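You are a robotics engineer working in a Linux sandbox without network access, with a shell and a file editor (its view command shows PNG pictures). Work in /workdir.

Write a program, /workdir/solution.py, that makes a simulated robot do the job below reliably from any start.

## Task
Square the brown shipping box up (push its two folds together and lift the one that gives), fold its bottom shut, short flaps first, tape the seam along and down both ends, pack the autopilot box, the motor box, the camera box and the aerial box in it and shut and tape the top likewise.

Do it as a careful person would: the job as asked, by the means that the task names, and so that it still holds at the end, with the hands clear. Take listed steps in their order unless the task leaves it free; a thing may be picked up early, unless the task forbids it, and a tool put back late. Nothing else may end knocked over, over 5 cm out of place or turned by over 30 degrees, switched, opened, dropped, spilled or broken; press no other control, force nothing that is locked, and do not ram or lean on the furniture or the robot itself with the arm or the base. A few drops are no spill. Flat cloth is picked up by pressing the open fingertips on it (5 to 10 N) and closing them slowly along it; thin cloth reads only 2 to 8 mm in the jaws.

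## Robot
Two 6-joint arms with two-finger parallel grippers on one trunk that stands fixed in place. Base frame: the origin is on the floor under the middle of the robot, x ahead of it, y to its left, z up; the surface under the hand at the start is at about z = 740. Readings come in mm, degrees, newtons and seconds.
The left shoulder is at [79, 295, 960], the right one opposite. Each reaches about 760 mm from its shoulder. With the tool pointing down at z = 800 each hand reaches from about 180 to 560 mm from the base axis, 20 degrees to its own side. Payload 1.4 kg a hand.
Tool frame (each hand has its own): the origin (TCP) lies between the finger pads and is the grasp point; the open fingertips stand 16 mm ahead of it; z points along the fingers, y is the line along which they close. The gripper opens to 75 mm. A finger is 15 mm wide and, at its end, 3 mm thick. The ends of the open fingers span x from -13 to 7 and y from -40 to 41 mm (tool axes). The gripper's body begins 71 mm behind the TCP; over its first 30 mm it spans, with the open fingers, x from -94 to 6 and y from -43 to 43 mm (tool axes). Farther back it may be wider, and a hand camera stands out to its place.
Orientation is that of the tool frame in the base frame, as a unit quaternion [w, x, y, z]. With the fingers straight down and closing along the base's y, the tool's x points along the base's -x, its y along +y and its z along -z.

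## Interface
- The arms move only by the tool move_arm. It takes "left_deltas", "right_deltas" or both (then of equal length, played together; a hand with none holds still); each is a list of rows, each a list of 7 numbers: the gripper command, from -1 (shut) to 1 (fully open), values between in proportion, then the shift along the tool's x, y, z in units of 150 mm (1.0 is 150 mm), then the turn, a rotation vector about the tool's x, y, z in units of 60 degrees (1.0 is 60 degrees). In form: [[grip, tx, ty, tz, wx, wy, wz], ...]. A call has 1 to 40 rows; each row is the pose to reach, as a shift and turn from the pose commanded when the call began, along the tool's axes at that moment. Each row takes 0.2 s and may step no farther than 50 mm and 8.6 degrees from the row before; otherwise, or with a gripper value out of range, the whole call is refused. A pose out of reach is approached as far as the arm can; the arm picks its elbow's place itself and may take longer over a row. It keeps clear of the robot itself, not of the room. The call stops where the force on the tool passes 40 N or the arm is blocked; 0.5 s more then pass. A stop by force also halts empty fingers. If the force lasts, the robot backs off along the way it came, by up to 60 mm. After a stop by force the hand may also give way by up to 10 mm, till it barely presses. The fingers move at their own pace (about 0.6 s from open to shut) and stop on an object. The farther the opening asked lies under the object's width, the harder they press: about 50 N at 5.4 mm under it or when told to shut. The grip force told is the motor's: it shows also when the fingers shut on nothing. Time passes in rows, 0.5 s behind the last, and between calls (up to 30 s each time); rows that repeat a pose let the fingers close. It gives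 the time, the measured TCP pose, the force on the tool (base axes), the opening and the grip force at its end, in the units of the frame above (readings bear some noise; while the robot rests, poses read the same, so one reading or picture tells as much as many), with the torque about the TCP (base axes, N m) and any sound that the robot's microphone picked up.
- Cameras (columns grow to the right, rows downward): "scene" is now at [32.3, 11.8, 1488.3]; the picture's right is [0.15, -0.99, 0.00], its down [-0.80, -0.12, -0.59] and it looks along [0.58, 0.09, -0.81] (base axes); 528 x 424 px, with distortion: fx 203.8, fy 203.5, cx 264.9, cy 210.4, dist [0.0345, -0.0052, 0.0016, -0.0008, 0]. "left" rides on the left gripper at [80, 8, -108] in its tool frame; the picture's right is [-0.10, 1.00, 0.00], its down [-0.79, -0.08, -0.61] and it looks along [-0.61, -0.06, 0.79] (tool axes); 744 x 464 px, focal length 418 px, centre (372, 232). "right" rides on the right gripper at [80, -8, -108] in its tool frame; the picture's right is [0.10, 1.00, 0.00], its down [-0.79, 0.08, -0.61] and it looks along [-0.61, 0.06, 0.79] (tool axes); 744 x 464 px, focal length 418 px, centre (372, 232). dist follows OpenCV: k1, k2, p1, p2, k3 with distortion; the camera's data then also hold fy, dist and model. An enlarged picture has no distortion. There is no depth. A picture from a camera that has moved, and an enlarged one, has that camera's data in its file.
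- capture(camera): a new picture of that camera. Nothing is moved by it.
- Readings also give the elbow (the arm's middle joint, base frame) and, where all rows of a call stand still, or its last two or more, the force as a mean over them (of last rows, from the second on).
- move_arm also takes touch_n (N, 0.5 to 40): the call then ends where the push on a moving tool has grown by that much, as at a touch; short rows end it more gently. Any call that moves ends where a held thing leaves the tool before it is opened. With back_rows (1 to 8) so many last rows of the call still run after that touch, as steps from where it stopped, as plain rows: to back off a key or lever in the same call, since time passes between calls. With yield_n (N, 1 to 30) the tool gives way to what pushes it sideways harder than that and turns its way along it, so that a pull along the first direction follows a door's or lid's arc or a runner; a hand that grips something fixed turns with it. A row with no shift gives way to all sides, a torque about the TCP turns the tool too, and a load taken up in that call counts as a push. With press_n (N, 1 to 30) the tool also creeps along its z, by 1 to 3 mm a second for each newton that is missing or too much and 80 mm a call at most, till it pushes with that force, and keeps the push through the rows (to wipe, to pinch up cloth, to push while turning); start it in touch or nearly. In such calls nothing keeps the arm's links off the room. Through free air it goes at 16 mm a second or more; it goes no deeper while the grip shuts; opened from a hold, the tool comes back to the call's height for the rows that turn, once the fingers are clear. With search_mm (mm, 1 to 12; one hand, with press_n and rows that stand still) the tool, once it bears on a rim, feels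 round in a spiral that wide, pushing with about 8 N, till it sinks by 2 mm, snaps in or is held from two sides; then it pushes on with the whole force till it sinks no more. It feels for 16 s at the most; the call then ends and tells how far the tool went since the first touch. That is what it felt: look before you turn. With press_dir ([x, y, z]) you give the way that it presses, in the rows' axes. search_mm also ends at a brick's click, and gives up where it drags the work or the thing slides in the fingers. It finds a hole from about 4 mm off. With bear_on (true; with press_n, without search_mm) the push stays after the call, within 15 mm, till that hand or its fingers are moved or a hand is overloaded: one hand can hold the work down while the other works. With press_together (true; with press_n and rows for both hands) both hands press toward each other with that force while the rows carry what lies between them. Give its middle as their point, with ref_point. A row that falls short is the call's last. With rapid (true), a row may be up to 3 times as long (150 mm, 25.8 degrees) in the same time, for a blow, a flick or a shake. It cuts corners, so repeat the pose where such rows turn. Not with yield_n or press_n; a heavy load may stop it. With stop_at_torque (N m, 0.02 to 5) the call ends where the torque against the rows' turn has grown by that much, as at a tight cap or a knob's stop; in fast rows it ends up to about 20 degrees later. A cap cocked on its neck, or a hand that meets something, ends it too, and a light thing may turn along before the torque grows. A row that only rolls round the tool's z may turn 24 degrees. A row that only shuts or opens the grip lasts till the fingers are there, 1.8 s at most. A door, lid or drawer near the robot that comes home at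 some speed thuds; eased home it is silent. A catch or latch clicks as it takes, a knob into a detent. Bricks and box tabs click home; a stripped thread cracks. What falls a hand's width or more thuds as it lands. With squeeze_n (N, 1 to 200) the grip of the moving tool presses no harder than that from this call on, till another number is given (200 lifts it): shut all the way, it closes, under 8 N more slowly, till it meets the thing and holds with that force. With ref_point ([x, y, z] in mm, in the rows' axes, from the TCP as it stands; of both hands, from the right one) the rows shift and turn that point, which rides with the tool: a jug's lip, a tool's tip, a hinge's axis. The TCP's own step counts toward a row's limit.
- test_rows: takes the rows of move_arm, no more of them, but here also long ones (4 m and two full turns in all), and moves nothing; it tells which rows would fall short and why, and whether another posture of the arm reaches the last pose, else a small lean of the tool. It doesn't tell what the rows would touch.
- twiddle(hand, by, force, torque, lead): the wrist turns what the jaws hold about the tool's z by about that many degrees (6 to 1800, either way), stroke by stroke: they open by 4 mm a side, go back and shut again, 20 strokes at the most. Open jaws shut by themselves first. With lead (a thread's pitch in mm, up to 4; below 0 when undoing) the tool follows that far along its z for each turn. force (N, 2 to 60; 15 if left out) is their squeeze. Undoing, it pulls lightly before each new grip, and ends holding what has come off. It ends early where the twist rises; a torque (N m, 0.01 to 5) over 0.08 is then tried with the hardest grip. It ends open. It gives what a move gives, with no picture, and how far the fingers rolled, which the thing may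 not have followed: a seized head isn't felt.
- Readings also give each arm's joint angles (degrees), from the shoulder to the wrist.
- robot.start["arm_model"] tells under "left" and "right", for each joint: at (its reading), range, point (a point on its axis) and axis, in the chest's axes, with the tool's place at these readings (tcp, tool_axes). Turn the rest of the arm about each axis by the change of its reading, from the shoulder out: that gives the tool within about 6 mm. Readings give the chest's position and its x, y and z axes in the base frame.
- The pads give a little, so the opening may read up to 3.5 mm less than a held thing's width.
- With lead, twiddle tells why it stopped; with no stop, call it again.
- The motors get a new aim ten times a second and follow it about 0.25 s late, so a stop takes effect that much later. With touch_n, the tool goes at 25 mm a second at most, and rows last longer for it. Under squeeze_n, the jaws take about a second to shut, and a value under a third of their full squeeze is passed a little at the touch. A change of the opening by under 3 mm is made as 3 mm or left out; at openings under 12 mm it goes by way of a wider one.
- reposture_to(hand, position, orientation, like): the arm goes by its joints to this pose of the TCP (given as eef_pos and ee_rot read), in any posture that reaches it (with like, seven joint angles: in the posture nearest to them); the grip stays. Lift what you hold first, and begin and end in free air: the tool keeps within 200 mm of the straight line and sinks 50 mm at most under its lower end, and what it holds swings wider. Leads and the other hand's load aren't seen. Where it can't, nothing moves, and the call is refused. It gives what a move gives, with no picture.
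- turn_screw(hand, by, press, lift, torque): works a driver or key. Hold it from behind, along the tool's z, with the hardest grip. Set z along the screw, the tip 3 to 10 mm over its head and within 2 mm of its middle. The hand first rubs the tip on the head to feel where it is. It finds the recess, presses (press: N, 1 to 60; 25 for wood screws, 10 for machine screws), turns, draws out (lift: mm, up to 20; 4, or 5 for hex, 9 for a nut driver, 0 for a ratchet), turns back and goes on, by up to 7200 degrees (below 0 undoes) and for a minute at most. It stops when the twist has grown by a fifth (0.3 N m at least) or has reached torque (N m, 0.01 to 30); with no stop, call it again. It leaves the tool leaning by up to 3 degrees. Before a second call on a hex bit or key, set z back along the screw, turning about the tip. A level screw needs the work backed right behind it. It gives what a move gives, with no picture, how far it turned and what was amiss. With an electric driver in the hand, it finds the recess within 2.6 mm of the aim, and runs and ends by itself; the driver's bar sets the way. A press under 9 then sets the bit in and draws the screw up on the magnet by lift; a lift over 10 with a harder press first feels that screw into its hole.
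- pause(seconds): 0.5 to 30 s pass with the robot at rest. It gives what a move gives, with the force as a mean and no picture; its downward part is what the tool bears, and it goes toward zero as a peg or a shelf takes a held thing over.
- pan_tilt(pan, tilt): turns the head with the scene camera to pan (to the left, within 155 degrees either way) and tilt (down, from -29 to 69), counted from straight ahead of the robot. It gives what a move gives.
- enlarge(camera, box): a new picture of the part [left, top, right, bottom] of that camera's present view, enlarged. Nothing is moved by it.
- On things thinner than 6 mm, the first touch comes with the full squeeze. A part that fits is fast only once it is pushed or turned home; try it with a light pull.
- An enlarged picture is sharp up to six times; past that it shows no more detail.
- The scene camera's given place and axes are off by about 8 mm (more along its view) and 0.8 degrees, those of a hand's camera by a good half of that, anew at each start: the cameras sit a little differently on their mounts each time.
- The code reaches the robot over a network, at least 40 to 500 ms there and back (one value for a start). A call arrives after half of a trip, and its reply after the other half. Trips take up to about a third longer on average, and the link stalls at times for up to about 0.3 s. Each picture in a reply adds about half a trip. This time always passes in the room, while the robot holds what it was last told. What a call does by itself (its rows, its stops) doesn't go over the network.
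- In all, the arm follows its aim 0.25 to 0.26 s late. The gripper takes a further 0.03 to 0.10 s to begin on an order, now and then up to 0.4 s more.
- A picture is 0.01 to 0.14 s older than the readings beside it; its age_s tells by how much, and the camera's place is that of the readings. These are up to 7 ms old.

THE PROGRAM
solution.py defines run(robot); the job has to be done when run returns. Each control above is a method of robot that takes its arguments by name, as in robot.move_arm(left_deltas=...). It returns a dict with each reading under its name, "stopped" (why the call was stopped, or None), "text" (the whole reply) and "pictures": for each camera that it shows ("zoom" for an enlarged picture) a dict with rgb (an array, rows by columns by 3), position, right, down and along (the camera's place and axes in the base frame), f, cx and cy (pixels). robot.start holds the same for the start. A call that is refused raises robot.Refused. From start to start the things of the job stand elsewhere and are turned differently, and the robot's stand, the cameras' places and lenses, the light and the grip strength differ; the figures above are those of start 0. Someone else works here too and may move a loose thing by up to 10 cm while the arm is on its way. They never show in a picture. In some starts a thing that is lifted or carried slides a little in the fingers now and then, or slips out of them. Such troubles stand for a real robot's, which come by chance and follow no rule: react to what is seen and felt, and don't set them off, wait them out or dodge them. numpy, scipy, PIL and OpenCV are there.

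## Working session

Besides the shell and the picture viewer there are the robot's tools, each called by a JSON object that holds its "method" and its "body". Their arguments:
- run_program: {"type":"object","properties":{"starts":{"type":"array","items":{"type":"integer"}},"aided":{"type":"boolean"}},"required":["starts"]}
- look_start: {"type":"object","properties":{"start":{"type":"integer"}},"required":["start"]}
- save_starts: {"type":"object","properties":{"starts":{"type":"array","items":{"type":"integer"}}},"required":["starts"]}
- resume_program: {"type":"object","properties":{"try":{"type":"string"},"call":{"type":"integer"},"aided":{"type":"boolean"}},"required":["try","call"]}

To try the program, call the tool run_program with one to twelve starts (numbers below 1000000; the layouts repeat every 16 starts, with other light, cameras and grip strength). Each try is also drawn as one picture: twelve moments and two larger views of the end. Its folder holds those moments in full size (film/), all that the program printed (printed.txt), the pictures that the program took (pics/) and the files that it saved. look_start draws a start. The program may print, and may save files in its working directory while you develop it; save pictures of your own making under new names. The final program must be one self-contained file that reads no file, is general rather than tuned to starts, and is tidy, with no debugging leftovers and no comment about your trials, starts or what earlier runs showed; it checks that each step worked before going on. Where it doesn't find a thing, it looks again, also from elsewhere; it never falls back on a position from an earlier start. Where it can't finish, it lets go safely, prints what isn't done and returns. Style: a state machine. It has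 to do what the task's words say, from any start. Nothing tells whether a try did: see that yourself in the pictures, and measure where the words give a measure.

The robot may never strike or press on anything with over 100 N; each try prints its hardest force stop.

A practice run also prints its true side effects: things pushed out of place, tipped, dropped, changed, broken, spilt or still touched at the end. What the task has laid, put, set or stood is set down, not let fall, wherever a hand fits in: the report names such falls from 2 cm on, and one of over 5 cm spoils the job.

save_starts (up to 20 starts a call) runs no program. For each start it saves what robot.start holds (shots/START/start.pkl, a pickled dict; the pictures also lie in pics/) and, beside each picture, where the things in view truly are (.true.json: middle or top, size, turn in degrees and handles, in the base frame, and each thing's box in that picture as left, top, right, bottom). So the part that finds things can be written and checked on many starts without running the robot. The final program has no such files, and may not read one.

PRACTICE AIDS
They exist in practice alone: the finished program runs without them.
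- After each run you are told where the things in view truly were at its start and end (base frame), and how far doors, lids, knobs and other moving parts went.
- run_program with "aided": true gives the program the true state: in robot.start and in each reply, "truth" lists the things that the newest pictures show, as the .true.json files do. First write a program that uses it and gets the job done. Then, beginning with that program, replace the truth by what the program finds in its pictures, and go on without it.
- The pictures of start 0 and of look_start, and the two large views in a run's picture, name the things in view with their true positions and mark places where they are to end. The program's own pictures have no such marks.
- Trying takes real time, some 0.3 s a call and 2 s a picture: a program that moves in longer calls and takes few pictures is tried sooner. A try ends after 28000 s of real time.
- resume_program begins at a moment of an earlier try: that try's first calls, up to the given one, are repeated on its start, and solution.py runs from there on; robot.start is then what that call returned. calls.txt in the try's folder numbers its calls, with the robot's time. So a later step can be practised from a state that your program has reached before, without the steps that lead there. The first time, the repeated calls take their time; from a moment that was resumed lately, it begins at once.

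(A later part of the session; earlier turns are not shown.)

View /workdir/far.png

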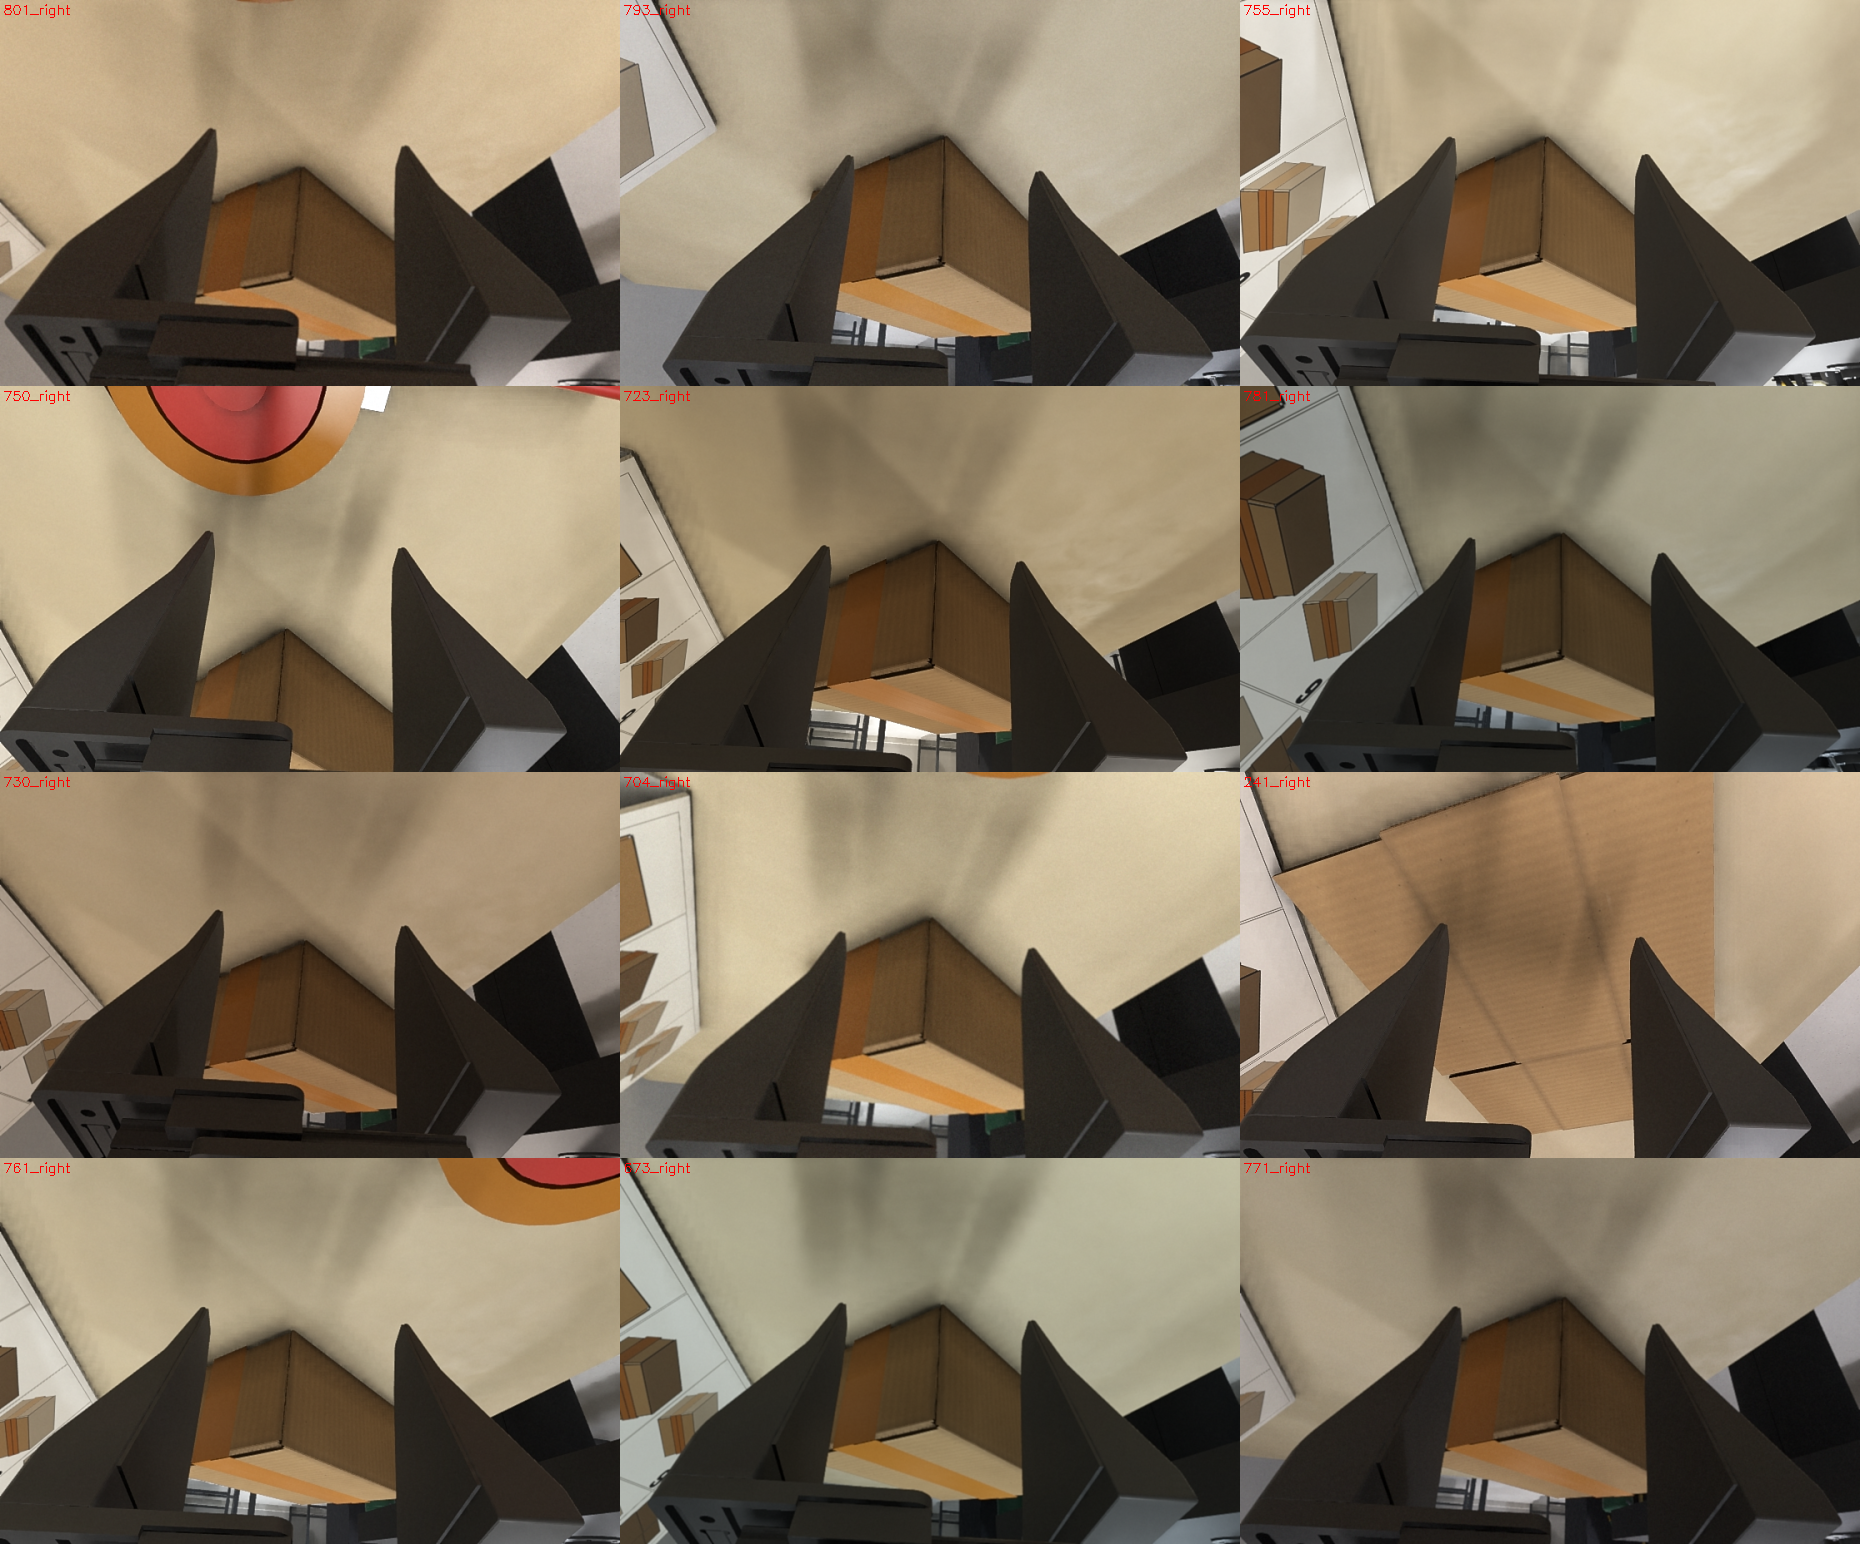

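View /workdir/runs/109_start521/film.png

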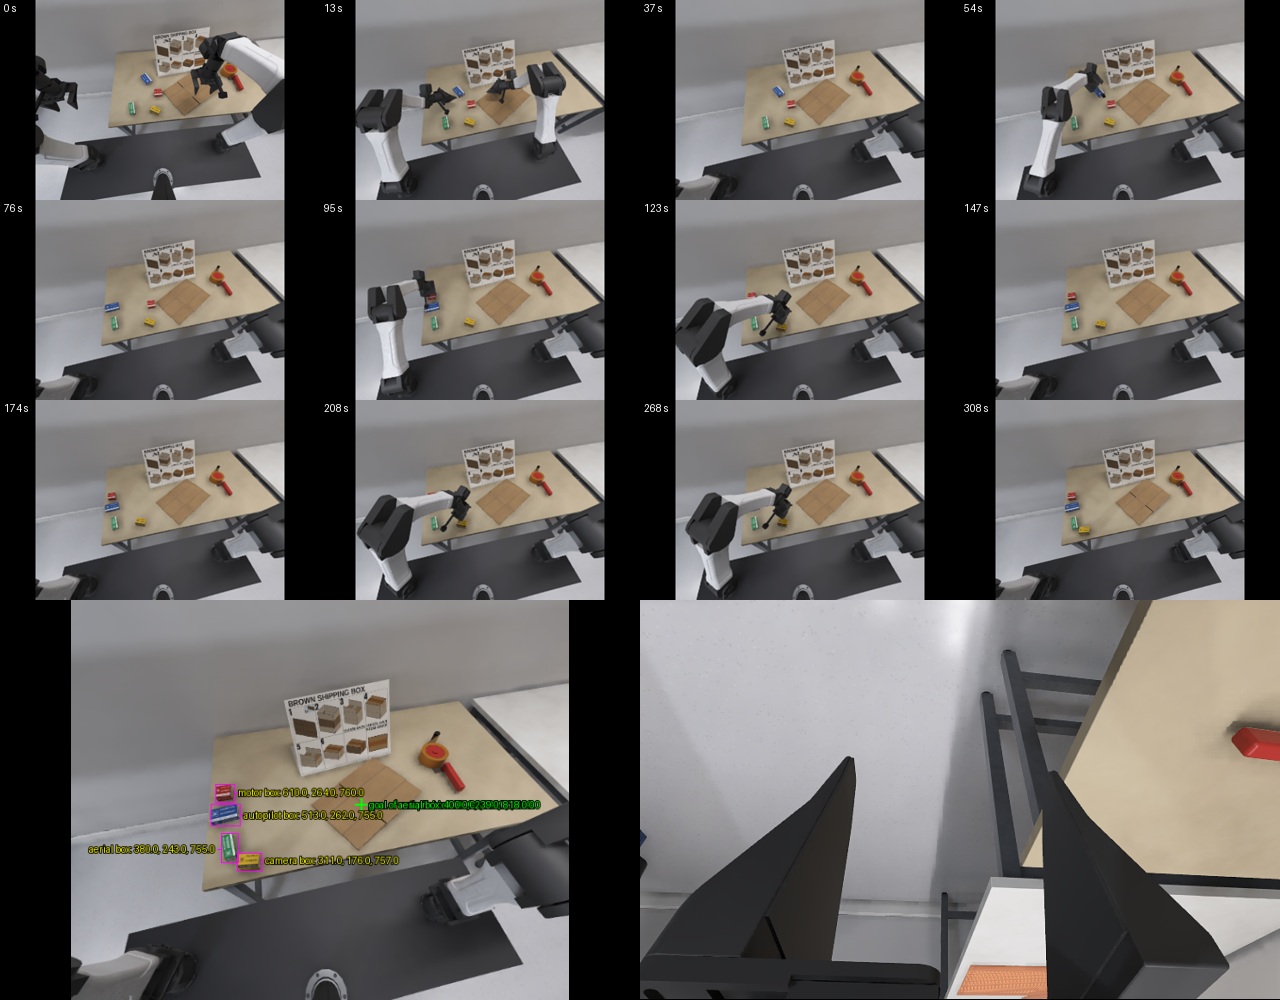

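```bash
cd /workdir; sed -n 70,200p dev/dry.py; cat dev/dryall.sh; sed -n 836,865p solution.py; sed -n 884,920p solution.py; sed -n 962,1137p solution.py
```

```text
def cal(s):
    for h in job.hands:
        z=rng.normal(size=6)*(.6,.6,.6,3,2.3,1.8)*float(os.environ.get('Z',0)); a=S.vec(400,300*h.side,800)
        h.adjust(z,a-S.forward(h.side,S.inverse(h.side,a,S.DOWN)[0]+z)[0])
job.eye.calibrate=cal
job.tape_seen=lambda: 0. if sys._getframe(1).f_code.co_name=='check_over' else 1.
DEF={}
_cmd=S.Hand.command
NM=['J%d-'%i for i in range(1,7)]+['J%d+'%i for i in range(1,7)]+['stretch','plate']
def cmd2(h,q,w):
    out=_cmd(h,q,w); f=sys._getframe(); names=[]
    while f.f_code.co_name not in S.STATES+['give_up']: names.append(f.f_code.co_name); f=f.f_back
    m=[*q-S.LIMITS[:,0],*S.LIMITS[:,1]-q,S.inverse(h.side,*S.forward(h.side,q)[:2])[1]/5,S.plate_room(h.side,q)]
    if 'withdraw' not in names and 'pick' not in names and 'put' not in names:
        k=(f.f_code.co_name,job.end[0],h.name[0],NM[int(np.argmin(m))]); DEF[k]=min(DEF.get(k,(99,)),(round(min(m)),f.f_lineno))
    F=np.linalg.norm(w[:3]+S.UP*h.weight); k=(f.f_code.co_name,job.end[0],h.name[0]); BEND[k]=max(BEND.get(k,(-99,)),(round(out[2]-2.9*F),round(out[2]),round(F),f.f_lineno))
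    return out
BEND={}
S.Hand.command=cmd2
import io,contextlib
t=time.time()
with contextlib.redirect_stdout(io.StringIO()): job.run()
if len(sys.argv)>2: print(*[' '.join(k)+' %d:%d'%v for k,v in DEF.items() if v[0]<9],sep='\n')
if os.environ.get('B'): print(*[' '.join(k)+' over%d bend%d F%d :%d'%v for k,v in BEND.items() if v[0]>25],sep='\n')
L=open('log.txt').read().splitlines()
st=[l.split()[1] for l in L if l.startswith('==')]; tr=[l for l in L if l.startswith('!!')]
print(n,'cpu%.0f t%.0f'%(time.time()-t,S.DEV['t']),'c%d d%d p%d'%tuple(st.count(k) for k in ('clear','drag','pack')),st[-1],len(tr) or '',*[l[11:150] for l in tr[:1]])
#!/bin/bash
cd /workdir; (for n in 0 1 2 3 4 5 6 7; do python3 dev/dry.py $n 2>&1 | tail -1; done > /tmp/a.txt &  for n in 8 9 10 11 12 13 14 15; do python3 dev/dry.py $n 2>&1 | tail -1; done > /tmp/b.txt; wait); cat /tmp/a.txt /tmp/b.txt | cut -c1-200
            hand.adjust(*arm(x, hand))

# ---------------------------------------------------------------- the job

HEAD = -12, 57
WORKSPACE = corners((200, 760), (-760, 480), (TABLE,))
PARKED = {LEFT: vec(-62, -10, 110, 70, 90, 0), RIGHT: vec(-85, -10, 110, 70, 90, 0)}
ASIDE = {LEFT: vec(-25, -8, 104, 66, 90, 0), RIGHT: vec(-25, -8, 104, 66, 90, 0)}
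# Where the fingertips are shown to the scene camera (x, y, z), and how (heading, tilt, roll).
SHOWN = ((420, 110, 970, -90, 40, -90), (420, 200, 830, -90, 40, -90), (330, 400, 900, -30, 60, -90),
         (510, 110, 830, -60, 60, -90), (330, 110, 900, -60, 75, -90), (420, 300, 970, -30, 90, 0),
         (330, 110, 970, -90, 60, 0), (510, 110, 900, -90, 60, 0))
# From where the left hand's camera looks over the table (x, y, heading, tilt).
VANTAGES = (480, 220, -70, 18), (330, 290, 0, 0)
PLATE = Block(Place(0, 0, 0), [corners((0, 172), (-400, 400), (TABLE, 857))])
STANDING = Place(418, -25, -90)
SURE, LIKELY = 0.7, 0.58
GENTLE, FIRM, PINNING = 16, 200, 7.0
GUN_REST, GUN_RIGHTED = Place(460, -480, 55).moved(*-HANDLE[:2]), Place(440, -530, 68)
# The jaws in the axes of the gun: as it is taken for taping, as it then hangs in them, and as it can be carried.
TAKEN, HUNG = lean(0, 12) @ rz(180), lean(0, 17) @ rz(180)
CARRYING = lean(0, 25), lean(0, 31), lean(0, 37), TAKEN
# The roller's push, how far the upright gun gives way to it, and the length of tape that one rip unwinds.
ROLLING, GIVE, RIP = 8.5, 10.0, 18.6
RIM = {'bottom': WALL + FLAP, 'top': WALL + CARD}
# Where each small box goes (along and across the big one), how the tool tilts and leans, and where along it it is held.
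PACKING = {'autopilot': (-47, 40, -3, 17, 33), 'motor': (-11, -40, 6, -15, 16),
           'camera': (64, -44, 22, -17, -20), 'aerial': (58, 46, 19, 15, -20)}


FAR_WALL = Stretch((125.5, 0, -46), UP, (-1, 0, 0), 38, (85, 85), beside=(8, 16, -8, 24, -16, 32, -24, 40))
SEAM = Stretch((103, 0, 12), (-1, -0.05, 0), -UP, 215, (85, 30))
NEAR_WALL = Stretch((-116, -12, -13), -UP, (1, 0, 0), 33, (32, 36), force=7.0)


class Grasp:
    """How the jaws sit on a small box, in that box's axes."""

    def __init__(self, item, turn, tilt, side=0.0, along=0.0):
        self.R = lean(turn, tilt, side)
        self.width, self.skew = item.form[1], 24 * abs(sin(side))
        self.point = rz(turn) @ (along, 0, max(item.form[2] - 10.0, 22.0))
        self.wide, self.way_out = gap(self.width + 32), UP * 50

    def aim(self, place, grip):
        return Aim(place.at(*self.point), place.R @ self.R, grip)

    def above(self, place, grip):
        return self.aim(place, grip).shifted(place.R @ self.way_out)

    def toppling(self, item, side):
        """The grasp as a standing box leans to one side and is about to fall flat, in the axes that it will have then."""
        grasp, (length, width, height) = copy(self), item.form
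        axes, roll = rz(90 * (height > length)), rx(52 * side)
        grasp.R, grasp.wide, grasp.way_out = axes @ roll @ self.R, gap(width + 16), axes @ (0, -45 * side, 25)
        grasp.point = axes @ (roll @ (self.point + (0, side * width / 2, 0)) + (0, side * height / 2, 5))
        return grasp

    def holds(self, hand):
        return self.width - 10 < hand.width < self.width + self.skew + 5

    def bulk(self, item):
        radius = min(item.form) / 2
        spots = corners(*((radius - size / 2, size / 2 - radius) for size in item.form)) + UP * item.form[2] / 2
        return np.c_[(spots - self.point) @ self.R, np.full(len(spots), radius + 3)]


    def look_for(self, thing, points, margin):
        """A picture in which the tape gun and other things whose colours would mislead are blanked out."""
        view = self.eye.look(points, margin)
        if self.gun.place and self.gun is not thing and self.gun is not self.held:
            view.hide(self.gun.solids(), 10)
        if self.decoys and thing in (self.box, self.gun):
            view.hide(self.decoys, 3)
        return view

    def glance(self, thing, loose=(), lead=-1.0, least=SURE):
        """Looks for a thing round its last place, and notes a place that suits it well, and better by `lead`."""
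        last = thing.place
        view = self.look_for(thing, np.concatenate(thing.solids()), 115)
        fit = view.find(thing, [last] + self.seeds(thing, view) if thing.doubt else [last], loose)
        if not thing.doubt and (fit[0] < 0.8 or not fit[1].near(last, 20, 12)):
            other = view.find(thing, self.seeds(thing, view), loose)
            fit = other if other[0] > fit[0] + 0.06 else fit
        found = fit[0] >= max(least, view.agreement(view.votes(thing, last), thing.solids()) + lead)
        if found:
            self.note(thing, *fit[1:])
        return found

    @staticmethod
    def seeds(thing, view):
        """Places from which to fit a thing: on each patch of its colour, turned every way."""
        middle = np.concatenate(thing.solids(Place(0, 0, 0))).mean(axis=0)
        spots = view.blobs(thing.colour, middle[2], 8000 if thing.colour == 'brown' else 150)[:3]
        return [Place(*spot[:2], yaw).moved(*-middle[:2]) for spot in spots for yaw in range(0, max(thing.period, 180), 45)]

    @staticmethod
    def note(thing, place, form):
        last = thing.place or place
        if thing.shape is tube and form[1] == FLAP:
            if abs(wrap(place.yaw - last.yaw)) > 90:
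                place, form = place.moved(0, 0, 180), (180 - form[0], FLAP)
            if form[0] > 135:
                place, form = place.moved(WIDTH * cos(form[0]), 0), (180 - form[0], FLAP)
        thing.form, thing.misses = form, thing.misses * place.near(last, 15, 360)
        thing.place = Place(place.x, place.y, last.yaw + wrap(place.yaw - last.yaw, thing.period))

    def search(self, thing, view, loose=()):
        """Looks for a thing in a picture of the whole table, and then closely."""
        seeds = self.seeds(thing, view)
        for least, seed in product((SURE, LIKELY), seeds[::max(thing.period, 180) // 45]):
            near = [s for s in seeds if s.near(seed, 250 if thing is self.box else 120, 360)]
            self.note(thing, *view.find(thing, near, loose)[1:])
            if self.glance(thing, loose, least=least):
                return True
        return False

    def peer(self, item):
        """Looks for a small box with the left hand's camera, which also sees behind the shipping box."""
        for x, y, heading, tilt in VANTAGES:
            self.travel({self.left: Aim(vec(x, y, 960), lean(heading, tilt), 1.0)}, item)
            view = self.eye.from_hand(self.left)
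            view.hide(self.gun.solids(), 10)
            fit = view.find(item, self.seeds(item, view))
            if fit[0] > SURE:
                self.note(item, *fit[1:])
                return True
        return False

    def locate(self, thing, loose=()):
        """Finds a thing anew: near its last place, else all over the table with the arms out of the way, else from above."""
        if not (thing.place and self.glance(thing, loose)):
            self.park()
            if not (self.search(thing, self.look_for(thing, WORKSPACE, 0), loose) or thing.shape is cuboid and self.peer(thing)):
                raise Trouble('the %s is not to be seen' % thing.name)
        thing.doubt = ()
        return thing.place

    def find_box(self, loose=()):
        self.stand_aside()
        return self.locate(self.box, loose)

    def recognise(self, *outlines):
        """Gives the shipping box that of these outlines (shape, form) which suits it best, and finds its place."""
        self.stand_aside()
        view, fits = self.look_for(self.box, np.concatenate(self.box.solids()), 150), []
        for shape, form in outlines:
            box = Thing(self.box.name, 'brown', shape, form)
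            box.place = self.box.place
            seeds = [seed for seed in self.seeds(box, view) if abs(wrap(seed.yaw - box.place.yaw)) < 50]
            fits.append((view.find(box, seeds + [box.place]), box))
        fit, self.box = max(fits, key=lambda pair: pair[0][0] - (abs(wrap(pair[0][1].yaw - pair[1].place.yaw, 180)) > 45) / 5)
        self.note(self.box, *fit[1:])
        self.locate(self.box, (8, 0) if self.box.shape is tube else ())

    def approach(self, thing, aims):
        """Takes hands next to a thing, and makes sure that it has not been moved meanwhile."""
        self.travel(aims)
        was = thing.place
        if self.glance(thing, lead=0.1) and not thing.place.near(was, 18, 8):
            raise Moved('the %s has been moved' % thing.name)
        thing.place = was

    def sight(self, item):
        """Where a small box lies, going by the camera of the left hand over it as well."""
        agreement, place, _ = self.eye.from_hand(self.left).find(item, [item.place])
        item.misses, item.doubt = item.misses + 1, item.forms
        if agreement < 0.6 or not place.near(item.place, 24, 360):
            raise Moved('the %s box is no longer where it was' % item.name)
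        return item.place.toward(place, 0.6 * place.near(item.place, 24, 14))

    def sight_held(self, item, grasp):
        """How far the small box in the left hand is off its aim, as the scene camera sees it."""
        aim = self.left.aim
        solid = aim.p + (item.solids(Place(0, 0, 0))[0] - UP * TABLE - grasp.point) @ grasp.R @ aim.R.T
        middle = Place(*solid.mean(axis=0)[:2], 0)
        held = Thing(item.name, item.colour, lambda place: [solid + place.p - middle.p])
        agreement, place, _ = self.look_for(item, solid, 70).find(held, [middle])
        return (place.p - middle.p) * (agreement > 0.6 and place.near(middle, 35, 360))

    def on_table(self, place, length, width):
        """The share of a rectangle that lies on bare table, or on things that will have gone."""
        spots = corners(np.linspace(-length / 2, length / 2, 9), np.linspace(-width / 2, width / 2, 9), (0,))
        cells = np.int32((place.all(spots)[:, :2] + (0, 1000)) / 5)
        return self.ground[tuple(np.clip(cells, 0, np.array(self.ground.shape) - 1).T)].mean()

    # ------------------------------------------------------------ getting ready

    def calibrate(self):
        """Shows the fingertips to the scene camera, to learn the errors of its place and of the arms' joints."""
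        self.eye.turn(*HEAD)
        sightings = []
        unknown = [Block(Place(0, 0, 0), [corners((x, 900), (-900, 900), (TABLE, TABLE + z))]) for x, z in ((150, 62), (575, 230))]
        for x, y, z, heading, tilt, roll in SHOWN:
            self.rig.travel({h: point_aim(vec(x, y * h.side - 40, z), lean(heading * h.side, tilt) @ rz(roll * h.side))
                             for h in self.hands}, unknown)
            for h in self.hands:
                view = self.eye.look(h.point(), 130)
                pixel = view.fingertip(h)
                if pixel is not None:
                    sightings.append((view, h, h.q, pixel))
        self.eye.calibrate(sightings)
        return 'survey'

    def survey(self):
        """Finds every thing and the free table, and chooses where to work."""
        self.park()
        self.locate(self.gun)
        view = self.look_for(self.box, WORKSPACE, 0)
        for thing in [self.box] + self.loose:
            if not self.search(thing, view):
                self.locate(thing)
        self.tell_ends()
        self.gun_home = self.gun.place
        cells = grid(range(0, 1000, 5), range(-1000, 1000, 5), TABLE)
        ground = view.sample(view.any('beige'), cells) > 0.5
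        things = cv2.dilate(view.cover([s for t in [self.box] + self.loose for s in t.solids()]), np.ones((9, 9), np.uint8))
        self.ground = cv2.medianBlur((ground | (view.sample(things, cells) > 0.5)).astype(np.uint8), 5)
        self.decoys = view.patches(view.any('brown', 'orange') & ~view.hidden & (things == 0))
        x = max((458, 468, 448), key=lambda x: round(self.on_table(Place(x, -125, -90), 400, 284), 2))
        self.station = Place(x, -50, -90)
        self.taping = {'bottom': Place(min(x, 460), -50, -34), 'top': Place(min(x, 460), -115, -36)}
        self.packing = max(Place(390, 15, -90), Place(398, 22, -90), key=lambda place: self.on_table(place, 227, 157))
        return 'clear'

    def tell_ends(self):
        """The slots between the flat box's upper flaps lie nearer to its left fold, which tells its ends apart."""
        view = self.eye.look(self.box.solids()[0], 20)

        def darkness(place):
            light = view.sample(view.light, place.all(grid(range(15, 66), np.r_[-112:-65, 65:112], 7)))
            return np.mean(np.median(light, axis=0) - light.min(axis=0))

        self.box.place = max(self.box.place, self.box.place.moved(WIDTH, 0, 180), key=darkness)

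    # ------------------------------------------------------------ carrying the small boxes

    def lane(self):
        """The room that the shipping box and the hands round it will need."""
        steps = [self.box.place.moved(75, 0).toward(self.station.moved(75, 0), s).moved(-75, 0) for s in np.linspace(0, 1, 7)]
        work = Block(Place(0, 0, 0), [corners((150, 600), (-330, 150), (TABLE, TABLE + 250))])
        return [work] + [self.box.block(place) for place in steps]
```

```bash
cd /workdir; sed -n 99,112p solution.py; sed -n 506,582p solution.py; sed -n 398,424p solution.py; cat dev/z_dev.py | head -120
```

```text
        return np.linalg.norm(self.p - other.p) < mm and abs(wrap(self.yaw - other.yaw)) < deg


class Block:
    """The room that solids (arrays of points) take up, as an upright cuboid turned like a place."""

    def __init__(self, place, solids):
        points = place.local(np.concatenate(solids))
        self.place, self.low, self.high = place, points.min(axis=0), points.max(axis=0)

    def distance(self, points):
        local = self.place.local(points)
        return np.linalg.norm(np.maximum(np.maximum(self.low - local, local - self.high), 0), axis=-1)



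# ---------------------------------------------------------------- the things of the job

LENGTH, WIDTH, WALL, FLAP, CARD = 220.0, 150.0, 101.0, 76.0, 3.5
ITEMS = {'autopilot': ('blue', (95, 54, 30)), 'motor': ('red', (53, 53, 40)),
         'camera': ('yellow', (65, 45, 35)), 'aerial': ('green', (85, 36, 30))}
ROLL, HANDLE, ROLLER = vec(37, 8, 0), vec(-45, -17, 0), vec(142, -51, 0)
GUN_MIDDLE = 29.0


def tube(place, shear, far):
    """The box on a long wall, whose middle is the place: its end walls raised by `shear`, its far flaps `far` long."""
    lower = corners((-LENGTH / 2, LENGTH / 2), (2 - WALL / 2 - FLAP, WALL / 2 + far - 2), (1,))
    return [place.all(np.r_[lower, lower + (WIDTH * cos(shear), 0, WIDTH * sin(shear) + CARD)])]


def carton(place, rim, short=0.0, right=0.0, left=0.0):
    """The box standing with its rim at this height, its short and its two long upper flaps turned in by these angles."""
    u, v, flap = LENGTH / 2, WIDTH / 2, FLAP - 2
    solids = [corners((-u, u), (-v, v), (0, rim))]
    for s, long in ((1, left), (-1, right)):
        solids.append(np.r_[corners((s * u,), (4 - v, v - 4), (rim - CARD,)),
                            corners((s * (u - flap * sin(short)),), (4 - v, v - 4), (rim - CARD + flap * cos(short),))])
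        solids.append(np.r_[corners((4 - u, u - 4), (s * v,), (rim,)),
                            corners((4 - u, u - 4), (s * (v - flap * sin(long)),), (rim + flap * cos(long),))])
    return [place.all(solid) for solid in solids]


def cuboid(place, length, width, height):
    return [place.all(corners((-length / 2, length / 2), (-width / 2, width / 2), (0, height)))]


def gun(place, side):
    """The tape gun's roll and handle. It lies on its plate (side 1), or has fallen over and shows it (side -1)."""
    roll = np.array([ROLL + (54.5 * cos(a), 54.5 * sin(a), z) for a in range(0, 360, 20) for z in (5, 53)])
    plate = [vec([-39, -34, 57], [-38, 18, 57], [66, 22, 57], [150, -50, 57])] * int(side < 0)
    return [place.all(part * (1, side, 1)) for part in [roll, corners((-153, -23), (-28, -6), (4, 36))] + plate]


class Thing:
    """A thing on the table, whose outline is shape(place, *form).

    Its misses count the tries to take it from where it lies. Its doubt holds the forms that it may have since it was touched."""

    def __init__(self, name, colour, shape, form=(), *other_forms):
        self.name, self.colour, self.shape, self.form, self.forms = name, colour, shape, form, (form,) + other_forms
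        self.place, self.misses, self.doubt = None, 0, ()

    @property
    def period(self):
        """The turn after which it looks the same."""
        if self.shape is cuboid and self.form[0] == self.form[1]:
            return 90
        return 180 if self.shape in (cuboid, carton) else 360

    def tipped(self):
        return self.form != self.forms[0]

    def solids(self, place=None):
        return self.shape(place or self.place, *self.form)

    def block(self, place=None):
        return Block(place or self.place, self.solids(place))

    def footprint(self, place, finger_room):
        """Points all over the ground that a small box takes up, with room for the fingers."""
        sizes = self.form[0] + finger_room * 0.7, self.form[1] + finger_room * 2
        return place.all(corners(*(np.linspace(-size / 2, size / 2, 6) for size in sizes), (1,)))

    def reform(self, index, value):
        self.form = self.form[:index] + (value,) + self.form[index + 1:]


def small_box(name):
    """A small box that lies flat. If it falls, it may come to stand on a side or an end."""
    colour, (length, width, height) = ITEMS[name]
    def do(self, *legs, **options):
        if not self.go(*legs, **options):
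            raise Trouble('a move was stopped: %s' % self.stopped)
        for h in self.hands:
            if np.linalg.norm(h.error()) > 42:
                raise Trouble('the %s hand is held up' % h.name)

    def travel(self, aims, blocks):
        """Takes hands through free air to their aims: together, or in turn where they would meet."""
        routes = {}
        for h, aim in aims.items():
            others = [o.balls(a) for o in self.hands if o is not h for a in (o.aim, aims.get(o, o.aim))]
            routes[h] = [h.aim] + h.route(h.reachable(aim), blocks, others)
        for group in [[h] for h in aims] if len(aims) > 1 and self.meet(routes) else [list(aims)]:
            legs = [Leg({h: routes[h][k + 1] for h in group}, swing=True) for k in range(3)
                    if any(np.linalg.norm(routes[h][k + 1].p - routes[h][k].p) > 0.5 for h in group)]
            self.do(*legs or [{h: aims[h] for h in group}])

    def meet(self, routes):
        """Whether the hands would come too near each other on these routes."""
        gaps = []
        for k, share in product(range(3), np.linspace(0, 1, 9)):
            left, right = (Aim(*h.way(*routes[h][k:k + 2], True)(share), 1.0) for h in self.hands)
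            gaps.append(self.hands[0].room(left, [], [self.hands[1].balls(right)])[1])
        return min(gaps) < min(25, gaps[0] - 3, gaps[-1] - 3)

    @staticmethod


# ================================================================ development only
import base64, pickle, re, sys, traceback, zlib
np.set_printoptions(precision=1, suppress=True, linewidth=200)
_LOG, _ST = open('log.txt', 'w'), open('state.txt', 'w')
DEV = dict(n=0, t=0.0, truth={}, reply=None)


def log(*a):
    s = ' '.join(str(x) for x in a)
    print(re.sub(r'-0\b(?!\.\d)', '0', re.sub(r' +', ' ', s.replace('. ', ' ').replace('.]', ']'))).replace('[ ', '['), file=_LOG, flush=True)


class Counted:
    def __init__(self, robot):
        self._r, self.start, self.Refused = robot, robot.start, robot.Refused

    def __getattr__(self, name):
        def call(**k):
            out = getattr(self._r, name)(**k)
            DEV['n'] += 1; DEV['t'] = out.get('clock', DEV['t']); DEV['reply'] = out
            odd = [l for l in out.get('text', '').splitlines() if re.search('short|reach|clear of|limit|slid|gave way|backed', l) and not out.get('stopped')]
            if odd: log('   TEXT #%d' % DEV['n'], ' | '.join(odd)[:260])
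            if 'truth' in out:
                DEV['truth'] = {t['name'].replace('brown shipping box', 'B').replace(' flap', '').replace(' bottom', '_b').replace(' top', '_t'): t for t in out['truth']}
            return out
        return call


def freeze(o):
    if isinstance(o, np.ndarray): return ('nd', o.tolist(), str(o.dtype))
    if isinstance(o, np.generic): return o.item()
    if isinstance(o, (Place, Aim, Thing, Grasp)): return ('obj', type(o).__name__, freeze(vars(o)))
    if isinstance(o, Stretch): return ('fn', next(k for k, v in globals().items() if v is o))
    if callable(o): return ('fn', o.__name__)
    if isinstance(o, dict): return {k: freeze(v) for k, v in o.items()}
    if isinstance(o, list): return [freeze(v) for v in o]
    if isinstance(o, tuple): return ('tu', [freeze(v) for v in o])
    return o


def thaw(o):
    if isinstance(o, dict): return {k: thaw(v) for k, v in o.items()}
    if isinstance(o, list): return [thaw(v) for v in o]
    if isinstance(o, tuple):
        if o[0] == 'nd': return np.array(o[1], o[2])
        if o[0] == 'fn': return globals()[o[1]]
        if o[0] == 'tu': return tuple(thaw(v) for v in o[1])
        x = object.__new__(globals()[o[1]]); vars(x).update(thaw(o[2])); return x
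    return o


def dump(job, state):
    d = dict(job={k: v for k, v in vars(job).items() if k not in ('rig', 'left', 'right', 'hands', 'eye', 'held', 'visits') and not callable(v)},
             held=job.held and job.held.name, hands=[vars(h) for h in job.hands], eye={k: getattr(job.eye, k) for k in ('shift', 'twist', 'tints')})
    print(DEV['n'], state, base64.b64encode(zlib.compress(pickle.dumps(freeze(d), 2))).decode(), file=_ST, flush=True)


def angles():
    return ' '.join('%s=%.0f' % (n[2:].replace(' wall', 'W'), t['now']) for n, t in sorted(DEV['truth'].items()) if abs(t.get('now', 0)) > 2.5 and n not in ('B back wall', 'B right wall'))


def true_place(thing):
    T = DEV['truth']
    if thing.name == 'shipping box':
        if thing.shape is carton:
            t = T.get('B inside'); b = T.get('B')
            if t: return Place(*t['top'][:2], t['yaw'])
            return None
        t = T.get('B')
    else:
        t = T.get(next((k for k in T if 'tape gun' in k), '') if thing.name == 'tape gun' else thing.name + ' box')
    return t and Place(*t['centre'][:2], t['yaw'])


def instrument(job):
    rig = job.rig
    go, glance, find, cal, tipf = rig.go, job.glance, View.find, job.eye.calibrate, View.fingertip

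    def go2(*legs, **k):
        ok = go(*legs, **k)
        fr = [f for f in traceback.extract_stack()[:-1] if f.name not in ('do', 'travel', 'go2', 'approach')][-1]
        used = [h for h in job.hands if any(h in getattr(l, 'aims', l) for l in legs)]
        r = DEV['reply']
        if fr.name == 'press_roller':
            st = sys._getframe(1).f_locals['stretch']; e = job.right.error() @ job.box.place.R
            log('     roll #%d' % DEV['n'], 's%.0f' % job.progress(st), 'e', np.round(e), 'd%.0f%+.0f' % (job.drift, job.steer), 'y%.0f' % job.yielded, 'F', np.round(np.array(r['right_contact_force']) @ job.box.place.R), rig.heard.replace('heard: ', '!'), sys._getframe(3).f_code.co_name if sys._getframe(2).f_code.co_name != 'roll' else '') if rig.heard or sys._getframe(2).f_code.co_name != 'roll' or abs(e @ st.inward) > 3 else 0
        elif fr.name not in ('settle', 'park', 'stand_aside') or not ok or rig.heard: log('    .%s:%d #%d t%.0f' % (fr.name, fr.lineno, DEV['n'], DEV['t']), *('%s%s e%s r%.0f F%s w%.0f' % (h.name[0].upper(), np.round(h.point(h.aim.at)), np.round(h.error()), np.degrees(Rot.from_matrix(h.R.T @ h.aim.R).magnitude()), np.round(r[h.name + '_contact_force']), h.width) for h in used),
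            rig.heard.replace('heard: ', '!'), '' if ok else 'STOP ' + str(rig.stopped)[:200])
        return ok

    def snap(tag='', cams=()):
        job.eye.look(np.concatenate(job.box.solids()), 90)
        r = DEV['reply']
        log('   snap #%d' % DEV['n'], tag, angles(), {k: DEV['truth']['B'].get(k) for k in ('centre', 'yaw', 'tilt')} if 'B' in DEV['truth'] else '', *('q%s T%s' % (np.round(h.q), r[h.name + '_torque']) for h in job.hands if h.name + '_torque' in r))
        for c in cams: rig.robot.capture(camera=c)
        g = DEV['truth'].get('red tape gun')
        if g and job.held is job.gun:
            h = job.right; c, k = (vec(*g['centre']) - h.p) @ h.R, (vec(*g['handles'][0]) - h.p) @ h.R
            log('   gun in tool: centre', np.round(c @ HUNG.T), 'handle', np.round(k @ HUNG.T), 'w', h.width, 'Fg', DEV['reply'].get('right_grasp_force'))
    globals()['snap'] = snap

    def find2(self, thing, seeds, loose=()):
        out = find(self, thing, seeds, loose)
        DEV['fit'] = out; DEV['agree'] = DEV.get('agree', []) + [round(float(out[0]), 2)]
        return out

    def glance2(thing, *a, **k):
        DEV['agree'] = []
        ok = glance(thing, *a, **k)
        p, t = thing.place, true_place(thing)
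        err = 'err(%.0f %.0f %.0f)' % (p.x - t.x, p.y - t.y, wrap(p.yaw - t.yaw, min(thing.period, 180))) if t else ''
        log('  see #%d' % DEV['n'], thing.name.split()[0], 'ok' if ok else 'NO', DEV['agree'], '(%.0f %.0f %.0f)' % (p.x, p.y, p.yaw), np.round(thing.form) if thing is job.box or thing.tipped() else '', err, angles() if thing is job.box else '')
        return ok

    def confirm2(thing, hand=job.left):
        DEV['agree'] = []; was = thing.place
        try: return confirm(thing)
        finally:
```

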